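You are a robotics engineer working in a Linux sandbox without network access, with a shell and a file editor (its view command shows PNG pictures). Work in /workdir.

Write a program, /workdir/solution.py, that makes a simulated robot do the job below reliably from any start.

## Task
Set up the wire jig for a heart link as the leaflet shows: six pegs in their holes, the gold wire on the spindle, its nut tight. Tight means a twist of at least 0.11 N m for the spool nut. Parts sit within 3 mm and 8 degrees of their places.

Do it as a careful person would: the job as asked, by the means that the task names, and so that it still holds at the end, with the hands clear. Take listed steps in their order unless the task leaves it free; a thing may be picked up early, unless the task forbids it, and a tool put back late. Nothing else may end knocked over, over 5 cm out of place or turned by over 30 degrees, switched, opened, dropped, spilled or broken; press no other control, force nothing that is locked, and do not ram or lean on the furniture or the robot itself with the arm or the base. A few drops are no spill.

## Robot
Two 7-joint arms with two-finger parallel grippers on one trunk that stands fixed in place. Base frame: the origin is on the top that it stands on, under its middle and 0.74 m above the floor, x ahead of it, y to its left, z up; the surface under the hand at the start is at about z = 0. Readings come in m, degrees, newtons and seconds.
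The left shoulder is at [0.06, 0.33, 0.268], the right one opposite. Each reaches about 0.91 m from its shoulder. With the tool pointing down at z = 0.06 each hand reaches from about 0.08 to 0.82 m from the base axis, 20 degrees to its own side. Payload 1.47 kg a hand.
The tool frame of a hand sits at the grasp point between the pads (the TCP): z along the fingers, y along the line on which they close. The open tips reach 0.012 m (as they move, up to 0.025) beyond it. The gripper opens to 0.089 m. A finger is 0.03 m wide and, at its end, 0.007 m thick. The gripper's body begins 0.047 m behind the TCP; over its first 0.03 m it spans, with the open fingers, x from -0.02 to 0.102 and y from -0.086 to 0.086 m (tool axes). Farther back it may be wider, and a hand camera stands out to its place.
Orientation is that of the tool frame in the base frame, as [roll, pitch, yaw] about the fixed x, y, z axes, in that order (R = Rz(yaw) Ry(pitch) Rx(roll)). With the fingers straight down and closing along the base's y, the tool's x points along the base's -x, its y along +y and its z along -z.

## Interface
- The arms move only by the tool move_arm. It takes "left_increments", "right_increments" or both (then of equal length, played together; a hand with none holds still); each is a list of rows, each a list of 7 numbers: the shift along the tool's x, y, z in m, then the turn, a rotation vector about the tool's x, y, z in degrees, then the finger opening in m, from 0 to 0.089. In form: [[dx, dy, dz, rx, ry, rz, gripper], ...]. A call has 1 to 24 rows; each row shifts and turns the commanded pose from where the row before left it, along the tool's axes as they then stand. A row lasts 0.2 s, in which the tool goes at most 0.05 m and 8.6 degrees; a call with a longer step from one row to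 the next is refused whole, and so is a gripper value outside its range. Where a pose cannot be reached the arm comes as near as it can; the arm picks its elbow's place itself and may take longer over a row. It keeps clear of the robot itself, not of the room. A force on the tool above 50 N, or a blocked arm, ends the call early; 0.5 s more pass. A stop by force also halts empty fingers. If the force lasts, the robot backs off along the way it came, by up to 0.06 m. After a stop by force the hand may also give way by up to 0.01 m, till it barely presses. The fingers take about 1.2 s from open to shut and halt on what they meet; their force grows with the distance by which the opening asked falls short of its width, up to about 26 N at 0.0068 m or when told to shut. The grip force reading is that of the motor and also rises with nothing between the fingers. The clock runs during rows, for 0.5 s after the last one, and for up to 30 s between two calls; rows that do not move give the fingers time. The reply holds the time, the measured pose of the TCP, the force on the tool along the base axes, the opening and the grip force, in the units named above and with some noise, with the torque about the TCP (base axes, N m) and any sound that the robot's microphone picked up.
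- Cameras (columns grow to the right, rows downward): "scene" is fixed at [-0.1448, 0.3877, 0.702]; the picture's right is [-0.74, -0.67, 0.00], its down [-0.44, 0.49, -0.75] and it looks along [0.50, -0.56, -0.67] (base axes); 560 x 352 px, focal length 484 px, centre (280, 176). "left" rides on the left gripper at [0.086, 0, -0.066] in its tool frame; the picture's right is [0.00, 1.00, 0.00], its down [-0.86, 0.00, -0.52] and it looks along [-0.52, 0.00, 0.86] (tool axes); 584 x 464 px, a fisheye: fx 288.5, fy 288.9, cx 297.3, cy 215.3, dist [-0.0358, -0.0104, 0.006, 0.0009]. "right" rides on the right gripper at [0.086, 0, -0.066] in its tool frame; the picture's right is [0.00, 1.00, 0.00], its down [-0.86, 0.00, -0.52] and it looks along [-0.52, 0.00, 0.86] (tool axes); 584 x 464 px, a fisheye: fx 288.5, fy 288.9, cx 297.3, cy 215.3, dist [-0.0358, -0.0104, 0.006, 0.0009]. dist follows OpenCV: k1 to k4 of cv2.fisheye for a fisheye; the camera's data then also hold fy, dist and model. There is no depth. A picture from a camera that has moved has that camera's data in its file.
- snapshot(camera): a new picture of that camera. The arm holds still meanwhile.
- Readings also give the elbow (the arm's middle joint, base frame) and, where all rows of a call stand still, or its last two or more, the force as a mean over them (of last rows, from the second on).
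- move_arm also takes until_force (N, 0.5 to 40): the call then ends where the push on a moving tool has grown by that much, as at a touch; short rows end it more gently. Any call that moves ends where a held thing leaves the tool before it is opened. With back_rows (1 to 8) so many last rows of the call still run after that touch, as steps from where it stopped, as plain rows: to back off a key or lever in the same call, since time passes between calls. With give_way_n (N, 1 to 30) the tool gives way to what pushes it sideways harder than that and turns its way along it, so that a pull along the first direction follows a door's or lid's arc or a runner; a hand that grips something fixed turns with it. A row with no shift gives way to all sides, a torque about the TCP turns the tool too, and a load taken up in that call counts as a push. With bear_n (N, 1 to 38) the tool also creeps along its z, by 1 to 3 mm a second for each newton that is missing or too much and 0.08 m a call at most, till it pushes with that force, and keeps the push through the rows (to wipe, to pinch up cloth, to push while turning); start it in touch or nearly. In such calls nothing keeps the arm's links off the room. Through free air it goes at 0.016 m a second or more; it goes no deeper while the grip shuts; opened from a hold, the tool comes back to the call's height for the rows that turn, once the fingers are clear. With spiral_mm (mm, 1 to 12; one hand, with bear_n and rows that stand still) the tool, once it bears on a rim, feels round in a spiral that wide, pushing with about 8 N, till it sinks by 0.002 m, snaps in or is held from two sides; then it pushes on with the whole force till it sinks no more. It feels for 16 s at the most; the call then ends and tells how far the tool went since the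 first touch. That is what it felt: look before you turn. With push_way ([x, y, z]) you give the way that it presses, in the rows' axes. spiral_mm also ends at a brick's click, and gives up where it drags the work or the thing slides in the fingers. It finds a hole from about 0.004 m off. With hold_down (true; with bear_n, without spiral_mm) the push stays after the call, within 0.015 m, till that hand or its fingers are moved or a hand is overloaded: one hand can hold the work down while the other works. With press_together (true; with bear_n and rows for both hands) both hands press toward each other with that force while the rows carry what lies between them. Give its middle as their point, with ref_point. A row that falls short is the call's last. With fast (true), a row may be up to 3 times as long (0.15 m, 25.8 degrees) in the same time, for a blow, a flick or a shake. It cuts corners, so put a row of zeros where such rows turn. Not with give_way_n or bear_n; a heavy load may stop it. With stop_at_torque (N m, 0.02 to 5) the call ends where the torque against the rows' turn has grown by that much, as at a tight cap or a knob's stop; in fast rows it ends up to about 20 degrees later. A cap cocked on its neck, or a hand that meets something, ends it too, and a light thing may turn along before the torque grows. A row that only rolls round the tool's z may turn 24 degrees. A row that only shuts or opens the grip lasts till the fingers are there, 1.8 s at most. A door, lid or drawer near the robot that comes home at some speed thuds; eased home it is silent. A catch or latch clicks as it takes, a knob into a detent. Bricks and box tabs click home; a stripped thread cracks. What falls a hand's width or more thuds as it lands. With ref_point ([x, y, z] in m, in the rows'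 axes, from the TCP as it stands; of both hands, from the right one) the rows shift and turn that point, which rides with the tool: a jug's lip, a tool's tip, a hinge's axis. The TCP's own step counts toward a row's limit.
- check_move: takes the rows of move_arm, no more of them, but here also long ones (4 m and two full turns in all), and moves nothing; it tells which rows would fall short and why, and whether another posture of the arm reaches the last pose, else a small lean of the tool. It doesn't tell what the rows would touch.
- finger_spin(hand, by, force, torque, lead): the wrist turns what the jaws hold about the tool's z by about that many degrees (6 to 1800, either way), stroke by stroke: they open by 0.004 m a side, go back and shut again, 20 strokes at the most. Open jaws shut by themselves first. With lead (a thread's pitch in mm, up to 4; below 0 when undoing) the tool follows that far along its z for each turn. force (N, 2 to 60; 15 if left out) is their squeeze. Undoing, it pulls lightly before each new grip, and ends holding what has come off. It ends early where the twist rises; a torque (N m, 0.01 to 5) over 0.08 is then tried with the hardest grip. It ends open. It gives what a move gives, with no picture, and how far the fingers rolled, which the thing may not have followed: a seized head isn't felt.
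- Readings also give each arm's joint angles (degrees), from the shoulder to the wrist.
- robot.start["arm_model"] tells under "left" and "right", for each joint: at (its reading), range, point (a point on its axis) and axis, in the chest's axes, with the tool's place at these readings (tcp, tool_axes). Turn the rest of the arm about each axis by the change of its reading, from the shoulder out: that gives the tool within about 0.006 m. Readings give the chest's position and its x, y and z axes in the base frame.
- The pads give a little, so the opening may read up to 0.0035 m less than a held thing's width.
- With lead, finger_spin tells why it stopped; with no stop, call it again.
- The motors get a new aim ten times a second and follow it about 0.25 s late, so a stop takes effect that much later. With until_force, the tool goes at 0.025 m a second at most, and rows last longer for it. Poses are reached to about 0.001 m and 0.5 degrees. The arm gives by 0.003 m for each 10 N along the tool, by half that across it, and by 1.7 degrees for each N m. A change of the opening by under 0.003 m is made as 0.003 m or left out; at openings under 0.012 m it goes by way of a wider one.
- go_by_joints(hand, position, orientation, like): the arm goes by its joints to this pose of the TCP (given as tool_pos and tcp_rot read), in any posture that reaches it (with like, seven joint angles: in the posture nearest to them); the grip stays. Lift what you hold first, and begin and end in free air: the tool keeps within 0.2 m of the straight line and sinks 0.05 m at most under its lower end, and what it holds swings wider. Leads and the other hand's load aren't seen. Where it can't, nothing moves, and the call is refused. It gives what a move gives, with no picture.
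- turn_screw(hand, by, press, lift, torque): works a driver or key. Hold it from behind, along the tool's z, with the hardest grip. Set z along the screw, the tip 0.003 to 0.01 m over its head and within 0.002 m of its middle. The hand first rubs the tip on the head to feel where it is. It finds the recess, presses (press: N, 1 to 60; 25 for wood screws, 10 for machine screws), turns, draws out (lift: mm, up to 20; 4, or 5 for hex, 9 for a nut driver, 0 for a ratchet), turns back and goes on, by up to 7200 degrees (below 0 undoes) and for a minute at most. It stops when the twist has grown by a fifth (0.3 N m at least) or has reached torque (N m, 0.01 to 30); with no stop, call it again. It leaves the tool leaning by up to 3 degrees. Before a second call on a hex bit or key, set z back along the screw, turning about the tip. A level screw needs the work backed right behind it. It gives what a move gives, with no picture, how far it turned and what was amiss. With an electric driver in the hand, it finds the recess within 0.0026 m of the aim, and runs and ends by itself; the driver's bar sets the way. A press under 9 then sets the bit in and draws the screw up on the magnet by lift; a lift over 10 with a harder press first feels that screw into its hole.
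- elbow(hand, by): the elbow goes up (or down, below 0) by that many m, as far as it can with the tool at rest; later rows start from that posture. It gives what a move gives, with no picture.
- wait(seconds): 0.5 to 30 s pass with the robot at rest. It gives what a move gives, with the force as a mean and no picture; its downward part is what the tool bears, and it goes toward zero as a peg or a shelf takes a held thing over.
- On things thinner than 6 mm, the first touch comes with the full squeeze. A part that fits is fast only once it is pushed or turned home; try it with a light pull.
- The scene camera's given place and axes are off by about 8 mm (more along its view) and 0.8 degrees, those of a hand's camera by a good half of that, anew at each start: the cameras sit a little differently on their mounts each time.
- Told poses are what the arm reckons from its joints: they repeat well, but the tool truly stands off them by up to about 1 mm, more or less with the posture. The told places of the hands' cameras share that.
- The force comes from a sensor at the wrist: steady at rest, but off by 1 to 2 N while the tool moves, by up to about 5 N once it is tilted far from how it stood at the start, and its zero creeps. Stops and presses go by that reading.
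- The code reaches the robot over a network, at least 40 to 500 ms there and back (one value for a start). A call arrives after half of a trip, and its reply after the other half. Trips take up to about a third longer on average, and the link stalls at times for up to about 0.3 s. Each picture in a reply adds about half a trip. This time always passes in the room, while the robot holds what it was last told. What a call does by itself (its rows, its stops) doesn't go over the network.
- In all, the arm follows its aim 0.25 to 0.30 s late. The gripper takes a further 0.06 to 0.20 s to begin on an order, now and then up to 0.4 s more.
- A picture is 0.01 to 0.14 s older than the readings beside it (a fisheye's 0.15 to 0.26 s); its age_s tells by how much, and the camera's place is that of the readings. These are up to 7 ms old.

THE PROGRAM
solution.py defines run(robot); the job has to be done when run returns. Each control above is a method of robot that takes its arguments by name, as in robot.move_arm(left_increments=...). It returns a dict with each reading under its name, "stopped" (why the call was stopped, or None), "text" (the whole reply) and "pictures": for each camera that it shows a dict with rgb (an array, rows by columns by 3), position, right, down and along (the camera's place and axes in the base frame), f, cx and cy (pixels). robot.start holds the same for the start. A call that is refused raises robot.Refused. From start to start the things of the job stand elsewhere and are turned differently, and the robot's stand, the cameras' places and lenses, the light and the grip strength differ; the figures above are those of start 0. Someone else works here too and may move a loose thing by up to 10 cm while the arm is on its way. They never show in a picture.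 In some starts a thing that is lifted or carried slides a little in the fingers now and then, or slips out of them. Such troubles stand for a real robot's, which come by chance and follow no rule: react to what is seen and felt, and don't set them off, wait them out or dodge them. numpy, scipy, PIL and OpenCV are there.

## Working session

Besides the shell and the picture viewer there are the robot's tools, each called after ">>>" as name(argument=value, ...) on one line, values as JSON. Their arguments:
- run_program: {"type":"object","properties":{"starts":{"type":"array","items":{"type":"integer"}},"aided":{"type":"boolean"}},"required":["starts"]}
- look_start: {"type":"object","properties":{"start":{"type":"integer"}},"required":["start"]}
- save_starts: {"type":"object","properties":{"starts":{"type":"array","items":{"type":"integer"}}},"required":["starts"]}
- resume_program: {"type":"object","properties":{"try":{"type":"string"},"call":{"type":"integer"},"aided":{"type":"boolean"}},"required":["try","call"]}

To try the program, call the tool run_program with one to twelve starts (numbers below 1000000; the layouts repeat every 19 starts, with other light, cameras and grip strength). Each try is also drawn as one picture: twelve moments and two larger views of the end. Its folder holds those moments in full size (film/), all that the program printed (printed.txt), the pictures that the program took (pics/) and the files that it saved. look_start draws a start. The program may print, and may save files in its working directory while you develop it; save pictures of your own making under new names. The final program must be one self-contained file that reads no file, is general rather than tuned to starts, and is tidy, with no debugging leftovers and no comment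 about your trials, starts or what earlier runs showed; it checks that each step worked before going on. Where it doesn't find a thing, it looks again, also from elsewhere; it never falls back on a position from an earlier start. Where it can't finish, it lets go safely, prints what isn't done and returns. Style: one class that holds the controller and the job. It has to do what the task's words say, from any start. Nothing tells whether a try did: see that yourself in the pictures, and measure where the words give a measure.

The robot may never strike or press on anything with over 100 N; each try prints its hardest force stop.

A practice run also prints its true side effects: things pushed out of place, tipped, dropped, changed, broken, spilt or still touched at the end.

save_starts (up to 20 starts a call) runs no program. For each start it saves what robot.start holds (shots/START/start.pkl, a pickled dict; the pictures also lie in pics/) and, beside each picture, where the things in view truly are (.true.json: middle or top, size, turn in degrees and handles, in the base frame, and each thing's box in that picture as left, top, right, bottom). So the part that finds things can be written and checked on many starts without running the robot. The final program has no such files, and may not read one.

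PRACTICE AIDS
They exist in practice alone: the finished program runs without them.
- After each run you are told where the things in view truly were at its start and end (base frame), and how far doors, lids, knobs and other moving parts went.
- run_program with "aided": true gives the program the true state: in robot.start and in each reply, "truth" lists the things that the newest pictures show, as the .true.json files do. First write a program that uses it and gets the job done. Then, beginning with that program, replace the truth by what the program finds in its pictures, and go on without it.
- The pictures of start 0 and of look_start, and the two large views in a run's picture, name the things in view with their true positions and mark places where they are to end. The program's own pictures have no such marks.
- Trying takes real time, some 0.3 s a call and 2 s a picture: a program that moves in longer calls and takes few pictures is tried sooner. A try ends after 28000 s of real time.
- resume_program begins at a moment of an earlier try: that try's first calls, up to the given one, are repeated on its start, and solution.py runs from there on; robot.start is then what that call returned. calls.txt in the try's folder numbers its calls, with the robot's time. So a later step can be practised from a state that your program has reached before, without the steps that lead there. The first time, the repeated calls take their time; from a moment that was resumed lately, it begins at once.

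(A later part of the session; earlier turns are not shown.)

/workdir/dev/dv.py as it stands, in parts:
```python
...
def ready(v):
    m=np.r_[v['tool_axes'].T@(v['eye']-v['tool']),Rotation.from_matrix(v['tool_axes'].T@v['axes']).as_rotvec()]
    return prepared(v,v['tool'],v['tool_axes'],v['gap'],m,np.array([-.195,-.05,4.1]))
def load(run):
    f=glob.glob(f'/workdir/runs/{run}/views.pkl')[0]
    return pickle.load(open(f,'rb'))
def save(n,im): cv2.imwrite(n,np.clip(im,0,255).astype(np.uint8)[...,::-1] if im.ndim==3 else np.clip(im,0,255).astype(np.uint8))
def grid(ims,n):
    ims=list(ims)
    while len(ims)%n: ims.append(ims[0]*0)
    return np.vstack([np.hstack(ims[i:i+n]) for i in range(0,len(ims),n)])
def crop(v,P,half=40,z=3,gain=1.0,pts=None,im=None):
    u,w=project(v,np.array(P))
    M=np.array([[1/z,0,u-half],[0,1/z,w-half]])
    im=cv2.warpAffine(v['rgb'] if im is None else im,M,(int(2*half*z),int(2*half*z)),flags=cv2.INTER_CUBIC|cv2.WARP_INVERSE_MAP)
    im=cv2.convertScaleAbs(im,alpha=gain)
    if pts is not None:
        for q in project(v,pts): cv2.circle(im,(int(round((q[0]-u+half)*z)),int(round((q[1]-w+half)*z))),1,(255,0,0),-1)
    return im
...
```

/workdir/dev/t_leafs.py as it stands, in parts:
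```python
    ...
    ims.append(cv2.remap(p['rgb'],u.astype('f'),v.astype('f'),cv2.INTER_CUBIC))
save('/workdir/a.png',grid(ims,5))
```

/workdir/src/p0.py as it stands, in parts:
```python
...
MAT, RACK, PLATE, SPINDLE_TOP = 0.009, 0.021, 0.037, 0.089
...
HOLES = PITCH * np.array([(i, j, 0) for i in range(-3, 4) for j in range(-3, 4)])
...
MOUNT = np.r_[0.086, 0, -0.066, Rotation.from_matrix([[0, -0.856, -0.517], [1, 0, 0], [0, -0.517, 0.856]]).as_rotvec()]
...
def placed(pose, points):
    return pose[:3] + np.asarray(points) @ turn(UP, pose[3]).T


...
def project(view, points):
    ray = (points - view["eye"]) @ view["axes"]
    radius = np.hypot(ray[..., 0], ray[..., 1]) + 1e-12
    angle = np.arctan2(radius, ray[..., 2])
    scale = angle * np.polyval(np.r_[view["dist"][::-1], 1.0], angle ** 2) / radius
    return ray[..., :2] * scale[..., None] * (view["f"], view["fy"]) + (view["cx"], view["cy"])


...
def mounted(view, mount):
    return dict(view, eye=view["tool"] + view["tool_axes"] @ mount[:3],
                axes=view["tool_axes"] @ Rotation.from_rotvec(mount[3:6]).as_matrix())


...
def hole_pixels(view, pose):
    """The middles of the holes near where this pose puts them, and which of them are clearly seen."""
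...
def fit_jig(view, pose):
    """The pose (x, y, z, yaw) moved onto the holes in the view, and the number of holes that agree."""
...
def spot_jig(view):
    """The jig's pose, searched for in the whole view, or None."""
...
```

>>> run_program(starts=[1,2], aided=true)

```text
start 1: the program ran to its end; ended at 1211 s after 618 calls; force stops 0; side effects: none; picture: runs/010_start1/film.png
truly, at the start (base frame, m): large peg middle [0.468, -0.138, 0.022], turned 140.0 degrees; large peg middle [0.449, 0.016, 0.022], turned -1.0 degrees; slim peg middle [0.37, 0.165, 0.03], turned -90.0 degrees; slim peg middle [0.29, 0.22, 0.03], turned -90.0 degrees; medium peg middle [0.431, 0.151, 0.025], turned 58.0 degrees; medium peg middle [0.399, 0.272, 0.025], turned -158.0 degrees; jig spool middle [0.462, -0.046, 0.029], turned -26.0 degrees; spool nut middle [0.256, -0.313, 0.017], turned -135.0 degrees; wire jig middle [0.335, -0.08, 0.049], turned -90.0 degrees; work board middle [0.35, -0.08, 0.011], turned -90.0 degrees; leaflet middle [0.614, -0.067, 0.133], turned -90.0 degrees
truly, at the end (base frame, m): large peg middle [0.349, -0.062, 0.04], turned -179.0 degrees; large peg middle [0.349, -0.034, 0.04], turned -1.0 degrees; slim peg middle [0.321, -0.062, 0.046], turned 44.0 degrees; medium peg middle [0.377, -0.048, 0.043], turned -10.0 degrees; medium peg middle [0.293, -0.048, 0.043], turned -52.0 degrees; jig spool middle [0.335, -0.142, 0.057], turned -74.0 degrees; spool nut middle [0.335, -0.142, 0.085], turned 122.0 degrees; wire jig middle [0.335, -0.08, 0.049], turned -90.0 degrees; work board middle [0.35, -0.08, 0.011], turned -90.0 degrees
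Looking again, as the right arm fell short: stopped in row 2 (right hand): the held thing left the tool; the commanded pose is now the measured one.
Looking again, as the left arm fell short: stopped in row 15 (left hand): the held thing left the tool; the commanded pose is now the measured one.
The jig is set up.
time 1211.1 views 120 cpu 133

start 2: the program ran to its end; ended at 886 s after 549 calls; force stops 0; side effects: none; picture: runs/010_start2/film.png
truly, at the start (base frame, m): large peg middle [0.437, -0.097, 0.022], turned 118.0 degrees; large peg middle [0.408, 0.036, 0.022], turned 179.0 degrees; slim peg middle [0.37, 0.115, 0.03], turned -90.0 degrees; slim peg middle [0.29, 0.17, 0.03], turned -90.0 degrees; medium peg middle [0.446, 0.195, 0.025], turned -12.0 degrees; medium peg middle [0.41, 0.133, 0.025], turned 138.0 degrees; jig spool middle [0.462, -0.326, 0.029], turned 160.0 degrees; spool nut middle [0.234, -0.416, 0.017], turned -171.0 degrees; wire jig middle [0.335, -0.13, 0.049], turned -90.0 degrees; leaflet middle [0.613, -0.134, 0.133], turned -90.0 degrees; work board middle [0.35, -0.13, 0.011], turned -90.0 degrees
truly, at the end (base frame, m): large peg middle [0.349, -0.084, 0.04], turned 101.0 degrees; large peg middle [0.349, -0.112, 0.04], turned 74.0 degrees; slim peg middle [0.321, -0.112, 0.046], turned 45.0 degrees; slim peg middle [0.323, -0.09, 0.041], turned 15.0 degrees; medium peg middle [0.446, 0.195, 0.025], turned -12.0 degrees; medium peg middle [0.41, 0.133, 0.025], turned 138.0 degrees; jig spool middle [0.462, -0.326, 0.029], turned 160.0 degrees; spool nut middle [0.234, -0.416, 0.017], turned -171.0 degrees; wire jig middle [0.335, -0.13, 0.049], turned -90.0 degrees; work board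 middle [0.35, -0.13, 0.011], turned -90.0 degrees; leaflet middle [0.613, -0.134, 0.133], turned -90.0 degrees
Looking again, as the left arm fell short: stopped in row 19 (left hand): the held thing left the tool; the commanded pose is now the measured one.
Looking again, as the slim peg can't be reached.
Looking again, as the slim peg can't be reached.
Looking again, as the slim peg can't be reached.
Looking again, as the slim peg can't be reached.
Looking again, as the slim peg can't be reached.
Not done: slim peg, medium peg, medium peg, spool, spool nut, tightening the nut
time 886.4 views 115 cpu 214
```

```bash
cd /workdir; cat runs/010_start1/log.txt
```

```text
[37s v5] mount left [ 1.3  3.4 -4.3 -7.5  7.7  6.7] jig [340.9 -47.7  32.2   0.3]
[74s v11] mount right [-3.3  1.4 -0.1  6.6  2.8  2.6] jig [334.4 -46.2  37.6   0.1]
[100s v15]   shows 0 False [-0.4  0.4 -1.6] t 2 cr 0.97
[100s v15]   shows 1 False [-0.3  0.1 -0.4] t 2 cr 0.90
[100s v15]   shows 3 False [-0.4  0.3  0.9] t 3 cr 0.76
[142s v21] survey {'thorough': False} cpu 27 done [] jig [335.1 -48.2  36.7  -0. ]
      spool [462.1 -46.2  28. ] t0 err[ 0.1 -0.2 -1. ] tt0
      spool nut [ 255.6 -313.4   15.6] t0 err[-0.4 -0.4 -1.4] tt0
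      large peg [448.9  15.9  26.3] t0 err[-0.1 -0.1 -0.7] tt0
      large peg [ 467.9 -138.2   26.4] t0 err[-0.1 -0.2 -0.6] tt0
      medium peg [399.  272.3  28.8] t0 err[-0.   0.3 -1.2] tt0
      medium peg [431.4 151.2  28.6] t0 err[ 0.4  0.2 -1.4] tt0
      slim peg [369.9 165.6  33.9] t0 err[-0.1  0.6 -1.1] tt0
      slim peg [290.2 219.6  34.9] t180 err[ 0.2 -0.4  9.9] tt0
[142s v21] STEP 0 large peg
[173s v22]   plan large peg [ 467.9 -138.2   26.4] t0 err[-0.1 -0.2 -0.6] tt0 -> seat right rho 260 lean 0 gap 38 cpu 1.0
[180s v23]   plan large peg [ 468.2 -138.    26.9] t0 err[ 0.2 -0.  -0.1] tt0 -> seat right rho 260 lean 0 gap 38 cpu 1.1
[197s v24]   close right large peg [ 468.2 -138.1   26.6] t1 err[ 0.2 -0.2 -0.4] tt0 gap 21.9 local [-0.5 -0.1 21.6]
[201s v24]    stop right [ 469.1 -138.1  119. ] [-0.1, -0.3, -0.1] stopped in row 2 (right hand): the held thing left the tool; the comma | 
[201s v24] SETBACK RuntimeError('the right arm fell short: stopped in row 2 (right hand): the held thing left the tool; the commanded pose is now the measured one')
[229s v28]   shows 0 False [-0.5  0.4 -1.7] t 2 cr 0.94
[229s v28]   shows 1 False [-0.4  0.2 -0.7] t 1 cr 0.83
[229s v28]   shows 3 False [-0.3  0.3  0.8] t 3 cr 0.75
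[273s v34] survey {'thorough': False} cpu 24 done [] jig [335.3 -48.1  36.7  -0. ]
      spool [462.1 -46.2  28.2] t0 err[ 0.1 -0.2 -0.8] tt0
      spool nut [ 255.7 -313.2   16.1] t0 err[-0.3 -0.2 -0.9] tt0
      large peg [449.   15.9  26.5] t0 err[ 0.  -0.1 -0.5] tt0
      large peg [ 468.8 -137.7   26.8] t0 err[-0.2  0.3 -0.2] tt0
      medium peg [399.3 272.4  28.7] t0 err[ 0.3  0.4 -1.3] tt0
      medium peg [431.4 151.3  28.7] t0 err[ 0.4  0.3 -1.3] tt0
      slim peg [369.8 165.8  34.3] t0 err[-0.2  0.8 -0.7] tt0
      slim peg [290.2 219.8  35.3] t0 err[ 0.2 -0.2  0.3] tt0
[273s v34] STEP 0 large peg
[301s v35]   plan large peg [ 468.8 -137.7   26.8] t0 err[-0.2  0.3 -0.2] tt0 -> seat right rho 245 lean 0 gap 38 cpu 1.6
[308s v36]   plan large peg [ 469.1 -137.9   26.6] t0 err[ 0.1  0.1 -0.4] tt0 -> seat right rho 245 lean 0 gap 38 cpu 1.4
[326s v37]   close right large peg [ 469.1 -138.1   26.3] t1 err[ 0.2 -0.1 -0.7] tt0 gap 21.6 local [ 0.2  0.7 20.6]
[332s v38]   in_hand d [-0.  0.  0.] ang 1.4 cr 1.57 foot 79.9 err[ 1.   0.  -1.1] tt1 jig [335.3 -48.1  36.9   0. ] 46
[338s v39]   in_hand d [-0.1  0.   0. ] ang 1.9 cr 1.16 foot 42.4 err[ 1.4 -0.5 -0.6] tt1 jig [335.5 -48.   36.6   0. ] 36
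[346s v39]    stop right [350.1 -63.   65.2] [0.5, -0.2, 0.4] stopped in row 8 (right hand): the force on the tool changed by as muc | 
[347s v40]   in_hand d [0. 0. 0.] ang 1.8 cr 1.33 foot 26.6 err[ 0.8 -0.3 -0.3] tt2 jig [335.5 -48.   36.6   0. ] 35
[353s v41]   shows 0 True [-0.7  0.1  0.1] t 1 cr 1.49
[353s v41] STEP 1 large peg
[364s v42]   plan large peg [449.   15.9  26.5] t0 err[ 0.  -0.1 -0.5] tt0 -> seat left rho 129 lean 0 gap 38 cpu 1.4
[372s v43]   plan large peg [449.1  15.9  27.1] t0 err[ 0.1 -0.1  0.1] tt0 -> seat left rho 129 lean 0 gap 38 cpu 2.0
[389s v44]   close left large peg [449.3  16.1  27.1] t2 err[0.3 0.2 0.1] tt0 gap 21.9 local [-0.1  0.1 20.8]
[395s v45]   in_hand d [-0.4 -0.   0. ] ang 0.4 cr 1.24 foot 79.4 err[0.2 0.5 0.5] tt2 jig [335.2 -47.7  37.4   0. ] 38
[401s v46]   in_hand d [0. 0. 0.] ang 0.2 cr 1.35 foot 43.5 err[-0.2  0.3 -0.5] tt1 jig [335.1 -47.8  37.3   0. ] 31
[407s v46]    stop left [349.7 -34.5  66. ] [-0.5, -0.1, 0.3] stopped in row 7 (left hand): the force on the tool changed by as much | 
[409s v47]   in_hand d [ 0.9  0.  -0.7] ang 1.6 cr 1.05 foot 27.8 err[ 0.9 -0.9  0.8] tt1 jig [335.1 -47.8  37.3   0. ] 28
[414s v48]   shows 1 True [ 0.2 -0.9 -0. ] t 1 cr 1.40
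[414s v48] STEP 2 slim peg
[419s v49]   plan slim peg [369.8 165.8  34.3] t0 err[-0.2  0.8 -0.7] tt0 -> seat left rho 102 lean 10 gap 24 cpu 2.1
[427s v50]   plan slim peg [370.  165.3  34.2] t0 err[-0.   0.3 -0.8] tt0 -> seat left rho 102 lean 10 gap 24 cpu 2.4
[444s v51]   close left slim peg [370.  165.1  34.5] t1 err[ 0.   0.1 -0.5] tt0 gap 8.1 local [ 0.3 -0.7 26.8]
[453s v52]   in_hand d [0. 0. 0.] ang 10.0 cr 1.59 foot 70.2 err[-0.3 -0.1 -0.8] tt1 jig [334.8 -47.8  36.7  -0. ] 34
[458s v53]   in_hand d [ 0.3  0.  -0. ] ang 9.3 cr 1.53 foot 42.4 err[-0.2 -0.1 -0.6] tt0 jig [334.8 -48.   36.8   0. ] 29
[465s v53]    stop left [316.8 -64.8  76.4] [-0.3, -0.1, 0.6] stopped in row 7 (left hand): the force on the tool changed by as much | 
[466s v54]   in_hand d [-0.1  0.  -0. ] ang 9.5 cr 1.47 foot 26.1 err[-0.3  0.2 -0.9] tt1 jig [334.8 -48.   36.8   0. ] 25
[472s v55]   shows 2 True [ 0.   0.1 -0.1] t 2 cr 1.46
[472s v55] STEP 3 slim peg
[479s v56]   plan slim peg [290.2 219.8  35.3] t0 err[ 0.2 -0.2  0.3] tt0 -> seat left rho 85 lean 10 gap 24 cpu 1.2
[489s v57]   plan slim peg [290.1 220.1  35. ] t0 err[0.1 0.1 0. ] tt0 -> seat left rho 85 lean 10 gap 24 cpu 1.2
[506s v58]   close left slim peg [290.  220.3  34.8] t1 err[ 0.   0.2 -0.2] tt0 gap 8.1 local [ 0.1  0.  26.5]
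[514s v58]    stop left [317.7 -34.  119.8] [0.0, -0.1, -0.2] stopped in row 15 (left hand): the held thing left the tool; the comma | 
[514s v58] SETBACK RuntimeError('the left arm fell short: stopped in row 15 (left hand): the held thing left the tool; the commanded pose is now the measured one')
[544s v62]   shows 0 True [-0.2  0.  -0.1] t 2 cr 1.52
[544s v62]   shows 1 True [ 0.  -0.  -0.1] t 2 cr 1.43
[544s v62]   shows 2 True [-0.  -0.3  0.2] t 1 cr 1.28
[544s v62]   shows 3 False [-0.2  0.2  1.3] t 4 cr 0.76
[544s v62]   shows 4 False [-0.2  0.2 -0.5] t 1 cr 0.69
[544s v62]   shows 5 False [ 0.2  0.3 -0.9] t 1 cr 0.68
[544s v62]   shows 6 False [-0.   0.4  0.9] t 0 cr 0.27
[544s v62]   shows 7 False [ 0.1  0.4 -0.2] t 0 cr 0.32
[631s v74] survey {'thorough': True} cpu 23 done [0, 1, 2] jig [335.3 -48.2  36.7  -0. ]
      spool [461.9 -46.1  28.4] t0 err[-0.1 -0.1 -0.6] tt0
      spool nut [ 255.8 -313.2   16. ] t0 err[-0.2 -0.2 -1. ] tt0
      medium peg [398.9 272.   28.8] t0 err[-0.1 -0.  -1.2] tt0
      medium peg [431.  151.4  28.6] t0 err[ 0.   0.4 -1.4] tt0
      slim peg [297.9 -11.8  41. ] t90 err[ 0.8 -0.3  0. ] tt90
[631s v74] STEP 3 slim peg
[654s v75]   plan slim peg [297.9 -11.8  41. ] t90 err[ 0.8 -0.3  0. ] tt90 -> pass right rho 135 lean 0 gap 24 cpu 0.2
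[662s v76]   plan slim peg [297.6 -11.9  41.3] t90 err[ 0.5 -0.5  0.3] tt90 -> pass right rho 134 lean 0 gap 24 cpu 0.2
[675s v77]   close right slim peg [297.6 -12.   41.5] t90 err[ 0.6 -0.6  0.6] tt90 gap 8.1 local [-17.6   0.4  21.8]
[704s v79]   close left slim peg [369.9   0.1 238.2] t83 err[-0.1 -0.8 -1.5] tt90 gap 8.1 local [ 1.   0.3 30.1]
[722s v80]   in_hand d [ 0.1 -0.  -0. ] ang -3.7 cr 1.46 foot 81.6 err[-0.4  1.4 -0.3] tt8 jig [335.3 -47.7  37.1   0.1] 38
[728s v81]   in_hand d [ 0.6  0.  -0. ] ang -7.3 cr 1.71 foot 43.6 err[ 0.5  1.1 -0.3] tt4 jig [335.4 -47.6  37.2   0.1] 30
[737s v81]    stop left [322.2 -36.4  81. ] [-0.3, -1.8, 0.1] stopped in row 7 (left hand): the force on the tool changed by as much | 
[739s v82]   in_hand d [-0.1  0.   0. ] ang -8.0 cr 1.29 foot 26.8 err[ 0.5 -0.4 -0.2] tt3 jig [335.4 -47.6  37.2   0.1] 25
[744s v83]   shows 3 True [-0.  -0.2 -0.2] t 1 cr 1.61
[744s v83] STEP 4 medium peg
[749s v84]   plan medium peg [431.  151.4  28.6] t0 err[ 0.   0.4 -1.4] tt0 -> seat left rho 100 lean 10 gap 28 cpu 2.6
[759s v85]   plan medium peg [431.2 152.1  21.8] t9 err[ 0.4  1.8 -8.2] tt0 -> seat left rho 101 lean 0 gap 28 cpu 2.4
[774s v86]   close left medium peg [431.4 151.8  21.8] t9 err[ 0.5  1.6 -8.1] tt0 gap 11.9 local [ 0.6 -0.7 22.8]
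[782s v87]   in_hand d [ 1.1  0.  -8.6] ang 2.1 cr 1.74 foot 84.5 err[ 0.4 -0.2  0.6] tt9 jig [335.5 -47.8  37.1   0. ] 36
[789s v88]   in_hand d [-0.1  0.  -0. ] ang 2.6 cr 1.74 foot 43.3 err[0.4 0.  0.4] tt2 jig [335.3 -48.2  37.1   0.1] 32
[795s v88]    stop left [379.4 -48.1  63.1] [0.9, 0.1, 0.5] stopped in row 8 (left hand): the force on the tool changed by as much | 
[797s v89]   in_hand d [ 0.2  0.  -0. ] ang 2.3 cr 1.60 foot 28.2 err[-0.1 -0.2  0.2] tt2 jig [335.3 -48.2  37.1   0.1] 32
[802s v90]   shows 4 True [ 0.1  0.1 -0.4] t 3 cr 1.64
[802s v90] STEP 5 medium peg
[808s v91]   plan medium peg [398.9 272.   28.8] t0 err[-0.1 -0.  -1.2] tt0 -> seat left rho 85 lean 0 gap 28 cpu 2.0
[816s v92]   plan medium peg [399.5 272.5  28.1] t0 err[ 0.5  0.5 -1.9] tt0 -> seat left rho 85 lean 0 gap 28 cpu 1.1
[832s v93]   close left medium peg [399.5 272.5  28.5] t0 err[ 0.5  0.5 -1.5] tt0 gap 11.9 local [-0.3 -0.1 21. ]
[840s v94]   in_hand d [-0.8  0.  -0. ] ang -1.3 cr 1.69 foot 85.8 err[-1.8  0.2 -2.1] tt1 jig [334.5 -47.7  36.4   0. ] 30
[847s v95]   in_hand d [-0.2  0.   0. ] ang -1.5 cr 1.64 foot 43.2 err[-1.3  0.5 -1.8] tt2 jig [334.6 -47.7  36.5   0. ] 26
[855s v95]    stop left [294.4 -47.8  75.5] [-0.9, -0.1, -0.1] stopped in row 2 (left hand): the force on the tool changed by as much | 
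[856s v96]   in_hand d [-0.  0.  0.] ang -0.8 cr 1.52 foot 33.5 err[-1.7 -0.3 -1.5] tt2 jig [334.6 -47.7  36.5   0. ] 26
[859s v97]   in_hand d [0. 0. 0.] ang -1.2 cr 1.34 foot 41.7 err[ 1.1 -0.   1.7] tt2 jig [334.5 -47.7  36.7   0.1] 26
[865s v97]    stop left [291.3 -48.2  77.1] [-0.4, -0.2, 0.2] stopped in row 6 (left hand): the force on the tool changed by as much | 
[866s v98]   in_hand d [-0.  0.  0.] ang -0.2 cr 1.45 foot 38.0 err[ 1.6 -0.6  1.1] tt2 jig [334.5 -47.7  36.7   0.1] 27
[870s v99]   in_hand d [-0.  0.  0.] ang -0.0 cr 1.64 foot 41.8 err[-0.  -0.6 -0.1] tt2 jig [334.7 -47.9  36.7   0.1] 27
[879s v99]    stop left [292.6 -47.9  67.2] [1.0, -0.5, 0.9] stopped in row 7 (left hand): the force on the tool changed by as much | 
[880s v100]   in_hand d [ 0.2 -0.   0. ] ang -0.2 cr 1.40 foot 26.9 err[ 0.1  0.2 -0.1] tt1 jig [334.7 -47.9  36.7   0.1] 24
[886s v101]   shows 5 True [-0.3  0.  -0.4] t 2 cr 1.61
[886s v101] STEP 6 spool
[897s v102]   plan spool [461.9 -46.1  28.4] t0 err[-0.1 -0.1 -0.6] tt0 -> seat right rho 280 lean 0 gap 68 cpu 1.2
[905s v103]   plan spool [462.  -46.2  28.5] t0 err[ 0.  -0.2 -0.5] tt0 -> seat right rho 280 lean 0 gap 68 cpu 1.7
[921s v104]   close right spool [462.1 -46.2  28.4] t0 err[ 0.1 -0.2 -0.6] tt0 gap 50.5 local [ 0.1  0.1 21.1]
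[928s v105]   in_hand d [ 0.2  0.  -0.1] ang -0.1 cr 1.76 foot 108.7 err[ 0.  -0.2  0.3] tt0 jig [335.3 -48.3  36.5  -0.1] 22
[933s v106]   in_hand d [-0.   0.  -0.1] ang 0.1 cr 1.74 foot 94.2 err[ 0.6  0.5 -0.1] tt0 jig [335.2 -48.3  36.6   0. ] 20
[946s v106]    stop right [ 335.1 -142.4   77.9] [-1.0, 0.0, 0.1] stopped in row 11 (right hand): the force on the tool changed by as mu | 
[947s v107]   in_hand d [-0.1  0.  -0. ] ang 0.1 cr 1.73 foot 37.5 err[ 0.4 -0.2  0. ] tt0 jig [335.2 -48.3  36.6   0. ] 17
[953s v108]   shows 6 True [-0.2 -0.4 -0.3] t 0 cr 1.77
[953s v108] STEP 7 spool nut
[964s v109]   plan spool nut [ 255.8 -313.2   16. ] t0 err[-0.2 -0.2 -1. ] tt0 -> seat left rho 73 lean 0 gap 43 cpu 1.0
[971s v110]   plan spool nut [ 256.3 -313.    17. ] t0 err[ 0.3 -0.   0. ] tt0 -> seat left rho 73 lean 0 gap 43 cpu 1.1
[986s v111]   close left spool nut [ 256.5 -312.9   17.1] t2 err[0.5 0.1 0.1] tt0 gap 27.3 local [ 0.4 -0.2 22.1]
[999s v112]   in_hand d [-0.6  0.  -0. ] ang -0.5 cr 1.73 foot 122.2 err[0.3 0.1 0.1] tt2 jig [334.9 -47.9  36.8   0. ] 28
[1005s v113]   in_hand d [ 0.  0. -0.] ang -0.9 cr 1.68 foot 95.1 err[ 0.4 -0.1  0.7] tt0 jig [334.8 -48.1  36.9   0.1] 25
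[1012s v113]    stop left [ 335.1 -141.3  114.3] [-0.3, -0.2, -0.1] stopped in row 9 (left hand): the force on the tool changed by as much | 
[1014s v114]   in_hand d [ 0.  0. -0.] ang -1.6 cr 1.54 foot 84.7 err[-0.1  0.3  0.3] tt0 jig [334.8 -48.1  36.9   0.1] 23
[1169s v114]   tighten True dz -6.2
[1173s v115]   shows 7 True [0.  0.4 0.5] t 1 cr 1.48
[1201s v119]   shows 0 True [-0.3  0.1 -0. ] t 2 cr 1.53
[1201s v119]   shows 1 True [ 0.1  0.1 -0. ] t 1 cr 1.48
[1201s v119]   shows 2 True [ 0.  -0.   0.3] t 0 cr 1.42
[1201s v119]   shows 3 True [0.1 0.1 0.2] t 1 cr 1.47
[1201s v119]   shows 4 True [0.  0.4 0.1] t 1 cr 1.65
[1201s v119]   shows 5 True [-0.2  0.3  0.5] t 1 cr 1.50
[1201s v119]   shows 6 True [0.1 0.2 0.3] t 0 cr 1.64
[1201s v119]   shows 7 True [0.2 0.4 0.7] t 1 cr 1.76
```

View /workdir/runs/010_start1/film.png

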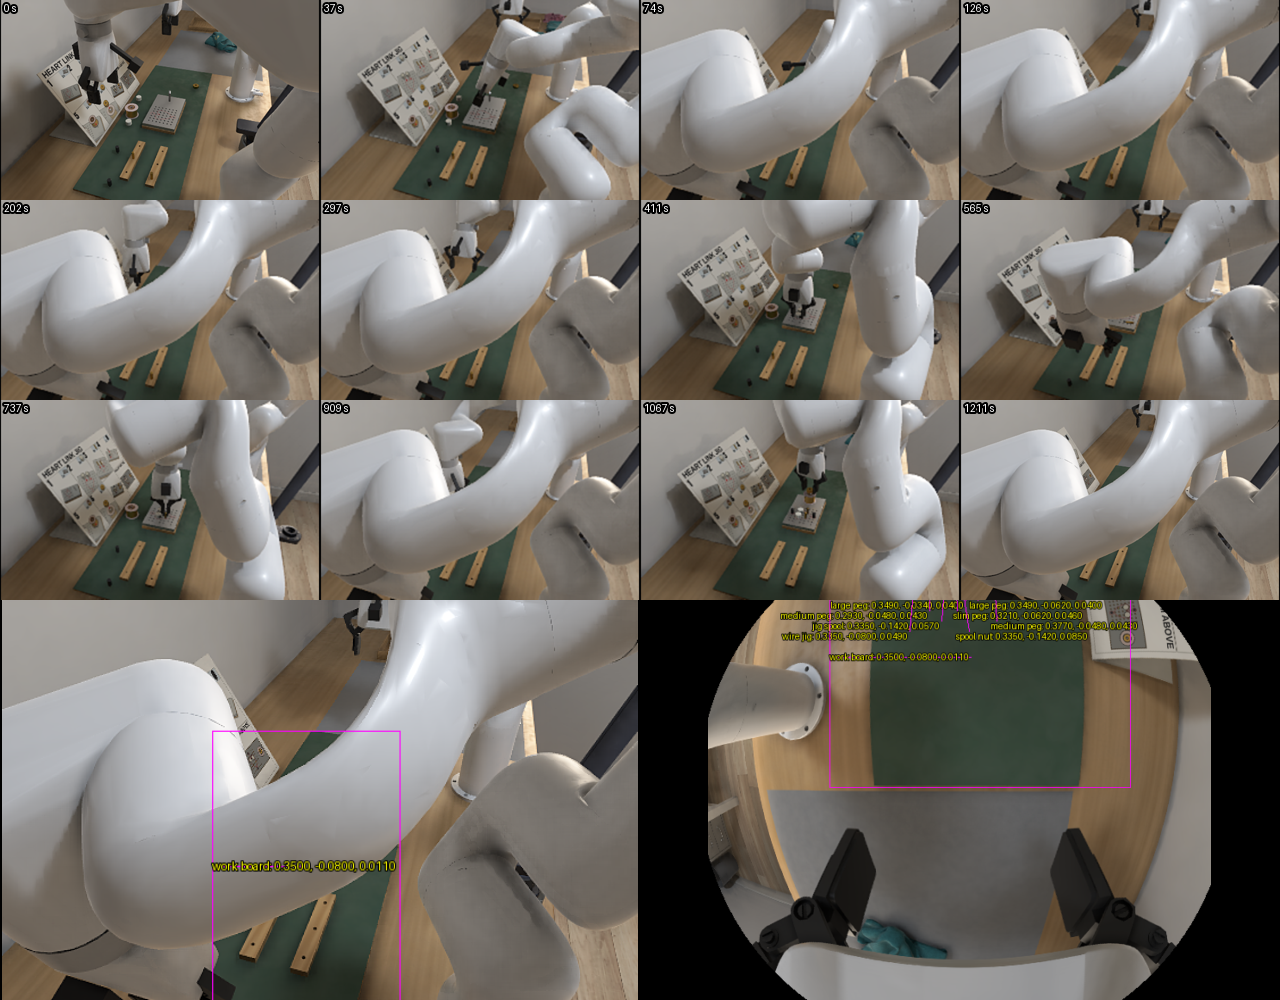

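```bash
cd /workdir && head -75 runs/010_start2/log.txt | cut -c1-190; cat runs/010_start2/calls.txt | awk '{print $4}' | sort | uniq -c; cat > dev/show.py <<'E'
from dv import *
vs=load(sys.argv[1]); idx=[int(x) for x in sys.argv[2].split(',')]
P=[float(x)/1e3 for x in sys.argv[3].split(',')] if len(sys.argv)>3 else None
half=int(sys.argv[4]) if len(sys.argv)>4 else 70
ims=[]
for i in idx:
    v=vs[i]; im=crop(v,P,half,210/half,1.3) if P else v['rgb'].copy()
    cv2.putText(im,str(i),(5,20),0,.7,(255,255,0),2); ims.append(im)
save('/workdir/a.png',grid(ims,min(len(ims),4 if P else 3)))
E
cd dev; python3 - <<'E'
from dv import *
vs=load('010_start2')
print([(i,v['tag'].split('/')[-3:]) for i,v in enumerate(vs)][45:62])
print([t for t in vs[-1]['truth'] if 'slim' in t['name']])
E
```

```text
[34s v5] mount left [ 1.1  1.1 -1.7 -9.6 -8.6  0.2] jig [ 336.5 -100.1   35.9    0.3]
[66s v11] mount right [ -8.   -2.7   7.8 -11.7   4.3  -6.9] jig [336.8 -90.1  46.3   0.1]
[88s v15]   shows 0 False [-0.4  0.4 -1.5] t 1 cr 0.87
[88s v15]   shows 1 False [-0.4 -0.1 -0.3] t 2 cr 0.71
[127s v21] survey {'thorough': False} cpu 33 done [] jig [335.8 -97.1  36.9   0.5]
      spool [ 464.7 -325.    27.1] t0 err[ 2.7  1.  -1.9] tt0
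      spool nut [ 236.2 -418.1   16.1] t9 err[ 2.2 -2.1 -0.9] tt0
      large peg [437.6 -95.1  27.9] t0 err[0.6 1.9 0.9] tt0
      large peg [407.2  35.7  28. ] t0 err[-0.8 -0.3  1. ] tt0
      medium peg [443.5 195.6  33.9] t0 err[-2.5  0.6  3.9] tt0
      medium peg [409.7 133.5  29.7] t0 err[-0.3  0.5 -0.3] tt0
      slim peg [369.6 115.2  34.8] t1 err[-0.4  0.2 -0.2] tt0
      slim peg [289.2 169.8  34.8] t0 err[-0.8 -0.2 -0.2] tt0
[127s v21] STEP 0 large peg
[164s v22]   plan large peg [407.2  35.7  28. ] t0 err[-0.8 -0.3  1. ] tt0 -> seat left rho 130 lean 0 gap 38 cpu 1.2
[170s v23]   plan large peg [407.7  35.8  27.1] t0 err[-0.3 -0.2  0.1] tt0 -> seat left rho 130 lean 0 gap 38 cpu 1.1
[181s v24]   close left large peg [407.7  35.8  27.2] t2 err[-0.3 -0.4  0.3] tt0 gap 22.0 local [-0.5  0.  20.6]
[189s v25]   in_hand d [-0.4 -0.   0. ] ang -2.7 cr 1.43 foot 79.6 err[-0.1 -0.1 -0.4] tt2 jig [334.7 -98.   37.    0.1] 38
[194s v26]   in_hand d [ 0.2  0.  -0. ] ang -1.4 cr 1.23 foot 42.6 err[-0.7 -0.2 -0.3] tt3 jig [334.8 -98.1  37.3   0. ] 29
[200s v26]    stop left [ 347.4 -111.9   65.9] [-0.7, 0.1, 0.3] stopped in row 7 (left hand): the force on the tool changed by as much | 
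[201s v27]   in_hand d [0.  0.  0.3] ang 0.8 cr 0.95 foot 26.9 err[-0.3 -0.5  0. ] tt1 jig [334.8 -98.1  37.3   0. ] 26
[206s v28]   shows 0 True [-0.1  0.2 -0. ] t 2 cr 1.49
[206s v28] STEP 1 large peg
[216s v29]   plan large peg [437.6 -95.1  27.9] t0 err[0.6 1.9 0.9] tt0 -> seat right rho 253 lean 0 gap 38 cpu 1.2
[223s v30]   plan large peg [438.1 -96.1  26.9] t0 err[ 1.1  0.9 -0.1] tt0 -> seat right rho 253 lean 0 gap 38 cpu 1.3
[234s v31]   close right large peg [438.  -96.4  26.4] t1 err[ 1.   0.5 -0.6] tt0 gap 22.0 local [-0.8 -0.6 21.8]
[240s v32]   in_hand d [-0.2  0.  -0. ] ang -2.1 cr 1.32 foot 77.9 err[ 0.6  0.3 -1. ] tt1 jig [336.3 -97.2  36.7   0.4] 30
[247s v33]   in_hand d [0.1 0.  0. ] ang -3.0 cr 1.27 foot 43.1 err[ 1.   0.7 -0.9] tt3 jig [335.7 -97.5  36.6   0.3] 24
[254s v33]    stop right [350.  -81.   66.6] [0.1, 1.0, 0.9] stopped in row 8 (right hand): the force on the tool changed by as muc | 
[255s v34]   in_hand d [ 0.  0. -0.] ang -2.7 cr 1.15 foot 27.0 err[ 0.9  1.1 -1. ] tt4 jig [335.7 -97.5  36.6   0.3] 18
[260s v35]   shows 1 True [-0.1  0.6  0.5] t 3 cr 1.35
[260s v35] STEP 2 slim peg
[270s v36]   plan slim peg [289.2 169.8  34.8] t0 err[-0.8 -0.2 -0.2] tt0 -> seat left rho 109 lean 10 gap 24 cpu 1.3
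[276s v37]   plan slim peg [289.9 170.3  34.9] t0 err[-0.1  0.3 -0.1] tt0 -> seat left rho 109 lean 10 gap 24 cpu 1.3
[288s v38]   close left slim peg [289.9 170.3  34.4] t1 err[-0.   0.2 -0.6] tt0 gap 8.0 local [-0.4 -0.4 27.5]
[296s v38]    stop left [ 318.2 -109.7  119.6] [0.0, 0.0, -0.3] stopped in row 19 (left hand): the held thing left the tool; the comma | 
[296s v38] SETBACK RuntimeError('the left arm fell short: stopped in row 19 (left hand): the held thing left the tool; the commanded pose is now the measured one')
[324s v42]   shows 0 True [ 0.3 -0.2 -0.1] t 2 cr 1.53
[324s v42]   shows 1 True [-0.1 -0.4 -0.3] t 1 cr 1.55
[324s v42]   shows 2 False [ 0.3 -0.4  1.7] t 1 cr 0.56
[324s v42]   shows 3 False [ 0.4  0.2 -0.2] t 1 cr 0.86
[324s v42]   shows 4 False [-0.2  0.3 -1.5] t 3 cr 0.67
[324s v42]   shows 5 False [ 0.4  0.2 -0.3] t 1 cr 0.68
[324s v42]   shows 6 False [0.2 0.2 0.3] t 1 cr 0.21
[324s v42]   shows 7 False [ 0.2  0.7 -0.3] t 1 cr 0.32
[360s v48] survey {'thorough': False} cpu 29 done [0, 1] jig [335.4 -97.2  36.8   0.6]
      spool [ 465.1 -324.9   26.9] t0 err[ 3.1  1.1 -2.1] tt0
      spool nut [ 236.9 -418.2   16.2] t8 err[ 2.9 -2.2 -0.8] tt0
      medium peg [443.5 195.6  33.7] t0 err[-2.5  0.6  3.7] tt0
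      medium peg [410.  133.5  29.2] t0 err[-0.   0.5 -0.8] tt0
      slim peg [369.9 115.1  34.2] t0 err[-0.1  0.1 -0.8] tt0
      slim peg [323.8 -95.   39.8] t90 err[-0.1  0.9 -1.2] tt90
[360s v48] STEP 2 slim peg
[393s v49]   plan slim peg [369.9 115.1  34.2] t0 err[-0.1  0.1 -0.8] tt0 -> seat left rho 109 lean 10 gap 24 cpu 2.4
[400s v50]   plan slim peg [369.9 115.   34.9] t0 err[-0.1 -0.  -0.1] tt0 -> seat left rho 109 lean 10 gap 24 cpu 2.5
[414s v51]   close left slim peg [370.  115.2  34.3] t0 err[-0.   0.2 -0.7] tt0 gap 8.0 local [-0.6 -0.4 27.1]
[422s v52]   in_hand d [-0.  0. -0.] ang 10.1 cr 1.71 foot 68.6 err[-0.2  0.4 -0.4] tt0 jig [334.9 -98.   36.9  -0. ] 29
[426s v53]   in_hand d [ 0.  0. -0.] ang 10.1 cr 1.61 foot 42.8 err[-0.5 -0.1 -1.2] tt0 jig [334.8 -98.   36.8   0. ] 24
[433s v53]    stop left [ 317.8 -114.2   77. ] [-0.5, -0.1, 0.4] stopped in row 8 (left hand): the force on the tool changed by as much | 
[434s v54]   in_hand d [-0.  0. -0.] ang 10.0 cr 1.36 foot 26.2 err[ 0.1  0.  -0.8] tt0 jig [334.8 -98.   36.8   0. ] 22
[438s v55]   shows 2 True [ 0.1 -0.4 -0.3] t 1 cr 1.55
[438s v55] STEP 3 slim peg
[448s v56] SETBACK RuntimeError("the slim peg can't be reached")
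[474s v60]   shows 0 True [ 0.1 -0.  -0.1] t 1 cr 1.58
[474s v60]   shows 1 True [-0.3 -0.3 -0.3] t 1 cr 1.63
[474s v60]   shows 2 True [0.2 0.1 0.1] t 0 cr 1.33
[474s v60]   shows 3 False [ 1.1 -0.  -0. ] t 0 cr 0.92
[474s v60]   shows 4 False [-0.4  0.3 -2. ] t 3 cr 0.69
[474s v60]   shows 5 False [ 0.4  0.1 -0.1] t 0 cr 0.66
[474s v60]   shows 6 False [0.2 0.2 0.7] t 0 cr 0.23
[474s v60]   shows 7 False [ 0.3  0.3 -0.5] t 2 cr 0.30
[543s v72] survey {'thorough': True} cpu 31 done [0, 1, 2] jig [335.7 -97.4  36.8   0.6]
      spool [ 464.9 -324.5   27.6] t0 err[ 2.9  1.5 -1.4] tt0
      spool nut [ 233.9 -417.7   15.7] t16 err[-0.1 -1.7 -1.3] tt0
      medium peg [410.  133.3  29.1] t0 err[ 0.   0.3 -0.9] tt0
     18 check_move
     26 go_by_joints
    264 move_arm
    115 snapshot
    126 wait
[(45, ['survey', 'sweep', 'look_from']), (46, ['survey', 'sweep', 'look_from']), (47, ['survey', 'sweep', 'look_from']), (48, ['survey', 'sweep', 'look_from']), (49, ['pick_up', 'look_down_on', 'look_from']), (50, ['fetch', 'pick_up', 'look_from']), (51, ['do', 'fetch', 'pick_up']), (52, ['find_jig', '<genexpr>', 'look_from']), (53, ['do', 'do', 'seat']), (54, ['do', 'do', 'seat']), (55, ['work', 'do', 'do']), (56, ['pick_up', 'look_down_on', 'look_from']), (57, ['find_jig', 'sweep', 'look_from']), (58, ['survey', 'inspect', 'look_from']), (59, ['survey', 'inspect', 'look_from']), (60, ['survey', 'inspect', 'look_from']), (61, ['survey', 'sweep', 'look_from'])]
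[{'name': 'slim peg', 'centre': [0.321, -0.112, 0.046], 'size': [0.008, 0.008, 0.038], 'yaw': 45.0, 'tilt': 0, 'foot_top_z': [0.027, 0.065]}, {'name': 'slim peg', 'centre': [0.323, -0.09, 0.041], 'size': [0.008, 0.008, 0.038], 'yaw': 15.0, 'tilt': 90, 'foot_top_z': [0.035, 0.047]}]
```

```bash
cd /workdir/dev && python3 show.py 010_start2 40,41,42,49,55,56,58,60 330,-98,40 110
```

```text
(no output)
```

View /workdir/a.png

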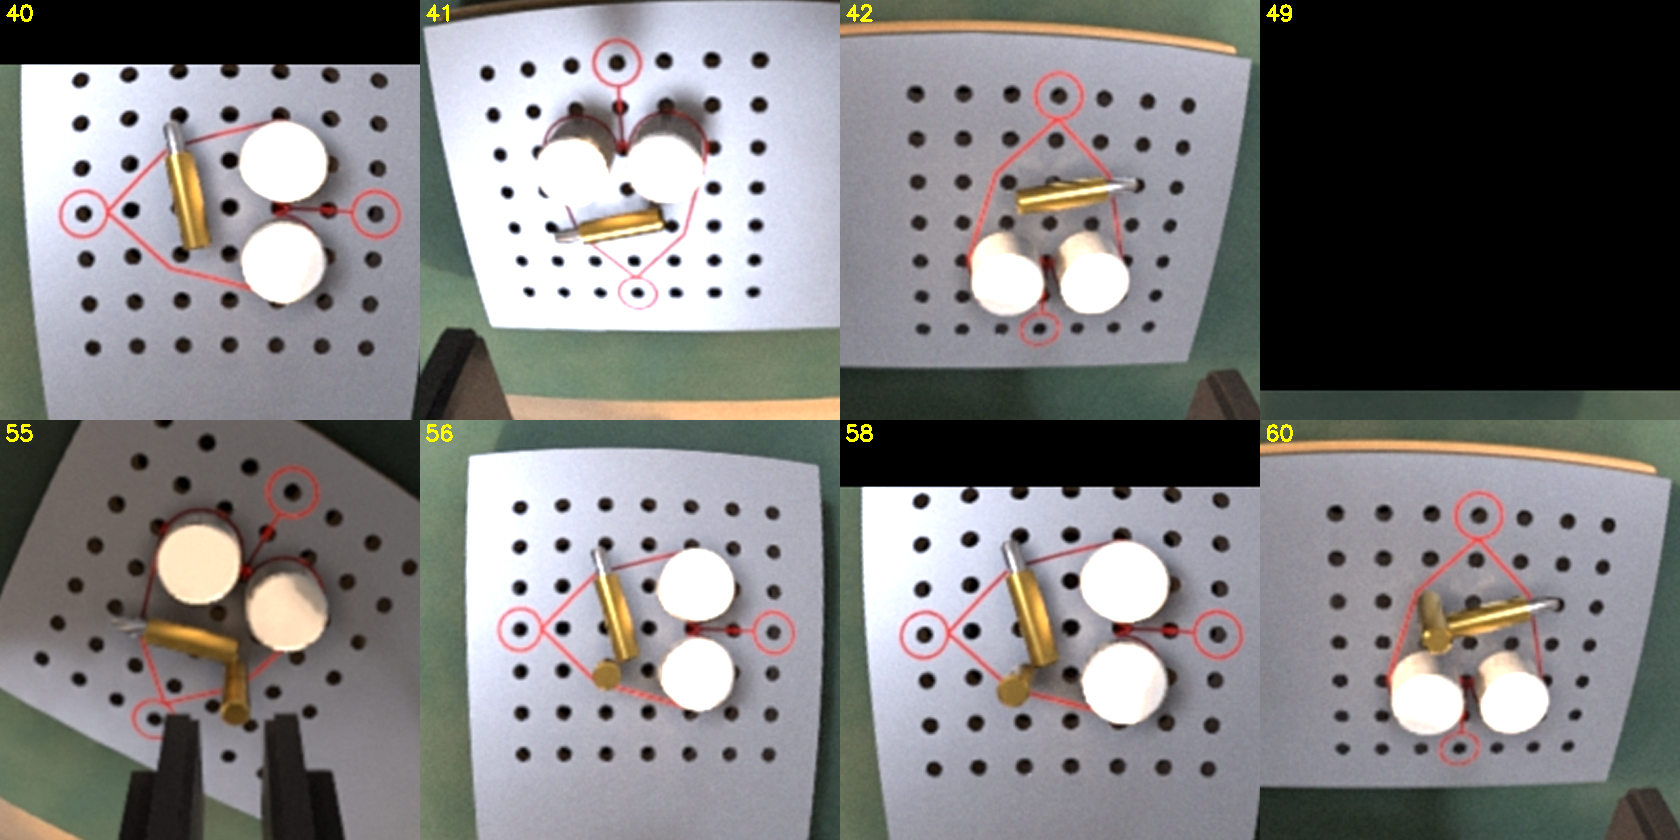

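```bash
cd /workdir/dev && cat > t_cal2.py <<'E'
from dv import *
for run in sys.argv[1:]:
  vs=load(run)
  for h,idx in (('left',range(0,6)),('right',range(6,12))):
    V=[mounted(ready(vs[i]),MOUNT) for i in idx]
    J=[t for t in vs[idx[-1]]['truth'] if t['name']=='wire jig'][0]['centre']
    S=[(v,spot_jig(v)) for v in V]
    print(run,h,J); 
    for v,p in S: print('   ',None if p is None else (p*(1e3,1e3,1e3,1)).round(1), None if p is None else hole_pixels(v,p)[1].sum())
    S=[(v,p,*hole_pixels(v,p)) for v,p in S[1:] if p is not None]
    def errors(x):
        holes = placed((x[6], x[7], PLATE, x[8]), HOLES)
        return [(project(mounted(view, x), holes) - pixels)[clean] for view, _, pixels, clean in S]
    r=least_squares(lambda x:np.vstack(errors(x)).ravel(),np.r_[MOUNT,S[0][1][[0,1,3]]],loss='soft_l1',f_scale=.3,x_scale=[1e-3]*3+[1e-2]*3+[1e-3,1e-3,1])
    print('  mount',((r.x[:6]-MOUNT)*1e3).round(1),(r.x[6:]*(1e3,1e3,1)).round(2),[ (e.mean(0).round(2),e.std().round(2)) for e in errors(r.x)])
    print('  per view',[(fit_jig(mounted(v,r.x),np.r_[r.x[6:8],PLATE,r.x[8]])[0]*(1e3,1e3,1e3,1)).round(1) for v in V])
E
python3 t_cal2.py 010_start2 010_start1; python3 show.py 010_start1 84,85,86,87 431,151,28 45; cp ../a.png ../b.png;  python3 show.py 010_start1 91,92,93,94 399,272,28 45; python3 -c "
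import cv2,numpy as np
cv2.imwrite('/workdir/a.png',np.vstack([cv2.imread('/workdir/b.png'),cv2.imread('/workdir/a.png')]))"
```

```text
010_start2 left [0.335, -0.13, 0.049]
    [ 336.5 -100.1   35.9    0.3] 26
    [335.9 -99.   34.2   0.2] 47
    [332.7 -98.9  34.5   0.2] 46
    [334.1 -99.   34.3   0.1] 46
    [335.4 -96.8  34.3   0.1] 48
    [336.8 -97.   34.4   0.2] 48
  mount [ 1.1  1.1 -1.7 -9.6 -8.6  0.2] [334.8  -97.89   0.04] [(array([ 0.02, -0.1 ]), np.float64(0.19)), (array([0.05, 0.11]), np.float64(0.2)), (array([-0.02, -0.09]), np.float64(0.22)), (array([ 0.04, -0.24]), np.float64(0.19)), (array([-0.09,  0.36]), np.float64(0.3))]
  per view [array([335.1, -98. ,  36.6,   0.2]), array([334.8, -97.9,  37.3,   0.1]), array([334.7, -97.9,  37.2,   0.1]), array([334.7, -97.9,  37.2,   0. ]), array([334.8, -97.9,  37.4,  -0. ]), array([335.2, -98. ,  37.3,   0. ])]
010_start2 right [0.335, -0.13, 0.049]
    [336.8 -90.1  46.3   0.1] 47
    [336.6 -88.1  44.2   0.1] 47
    [331.1 -96.4  47.1   0.1] 47
    [327.6 -96.3  44.3   0.1] 44
    [345.  -98.1  44.    0.1] 48
    [342.  -97.3  46.9   0.3] 47
  mount [ -8.   -2.7   7.8 -11.7   4.3  -6.9] [336.24 -97.06   0.44] [(array([ 0.06, -0.01]), np.float64(0.22)), (array([-0.25,  0.18]), np.float64(0.35)), (array([ 0.17, -0.24]), np.float64(0.33)), (array([-0.41,  0.07]), np.float64(0.26)), (array([ 0.41, -0.01]), np.float64(0.3))]
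  per view [array([336.8, -96.9,  37.4,   0.4]), array([336.2, -97. ,  37.1,   0.5]), array([336.1, -96.9,  37. ,   0.3]), array([336.4, -97.2,  37. ,   0.4]), array([336.3, -97.3,  37. ,   0.5]), array([336.3, -96.8,  37.4,   0.5])]
010_start1 left [0.335, -0.08, 0.049]
    [340.9 -47.7  32.2   0.3] 48
    [340.4 -46.6  32.8   0.4] 48
    [334.6 -52.7  32.8   0.5] 47
    [336.3 -52.8  32.9   0.3] 48
    [333.3 -43.1  32.4   0.4] 48
    [335.  -43.3  32.3   0.5] 47
  mount [ 1.3  3.4 -4.3 -7.5  7.7  6.7] [335.   -47.94   0.01] [(array([0.07, 0.05]), np.float64(0.14)), (array([ 0.01, -0.07]), np.float64(0.18)), (array([-0.06,  0.03]), np.float64(0.17)), (array([-0.02, -0.05]), np.float64(0.19)), (array([0.  , 0.01]), np.float64(0.18))]
  per view [array([334.7, -48.1,  36.6,  -0. ]), array([335.1, -48. ,  37.1,   0.1]), array([335. , -48. ,  37.2,  -0.1]), array([334.9, -47.9,  37.1,  -0. ]), array([334.7, -48. ,  36.6,   0.1]), array([334.9, -47.9,  36.7,   0. ])]
010_start1 right [0.335, -0.08, 0.049]
    [334.4 -46.2  37.6   0.1] 48
    [334.4 -46.   37.4   0.1] 48
    [333.4 -48.9  38.7   0.1] 48
    [332.8 -49.   37.4   0. ] 48
    [337.5 -47.1  37.4   0.1] 49
    [337.2 -47.3  38.5   0.1] 49
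  mount [-3.3  1.4 -0.1  6.6  2.8  2.6] [335.19 -48.09  -0.01] [(array([-0.07,  0.04]), np.float64(0.12)), (array([ 0.04, -0.08]), np.float64(0.16)), (array([0.01, 0.07]), np.float64(0.15)), (array([0.08, 0.01]), np.float64(0.1)), (array([-0.07, -0.06]), np.float64(0.12))]
  per view [array([335.1, -48. ,  36.6,   0. ]), array([335.2, -48.1,  36.8,   0. ]), array([335.2, -48.1,  37. ,   0.1]), array([335.2, -48.1,  36.9,  -0.1]), array([335.1, -48. ,  36.8,  -0. ]), array([335.2, -48.1,  37. ,   0. ])]
```

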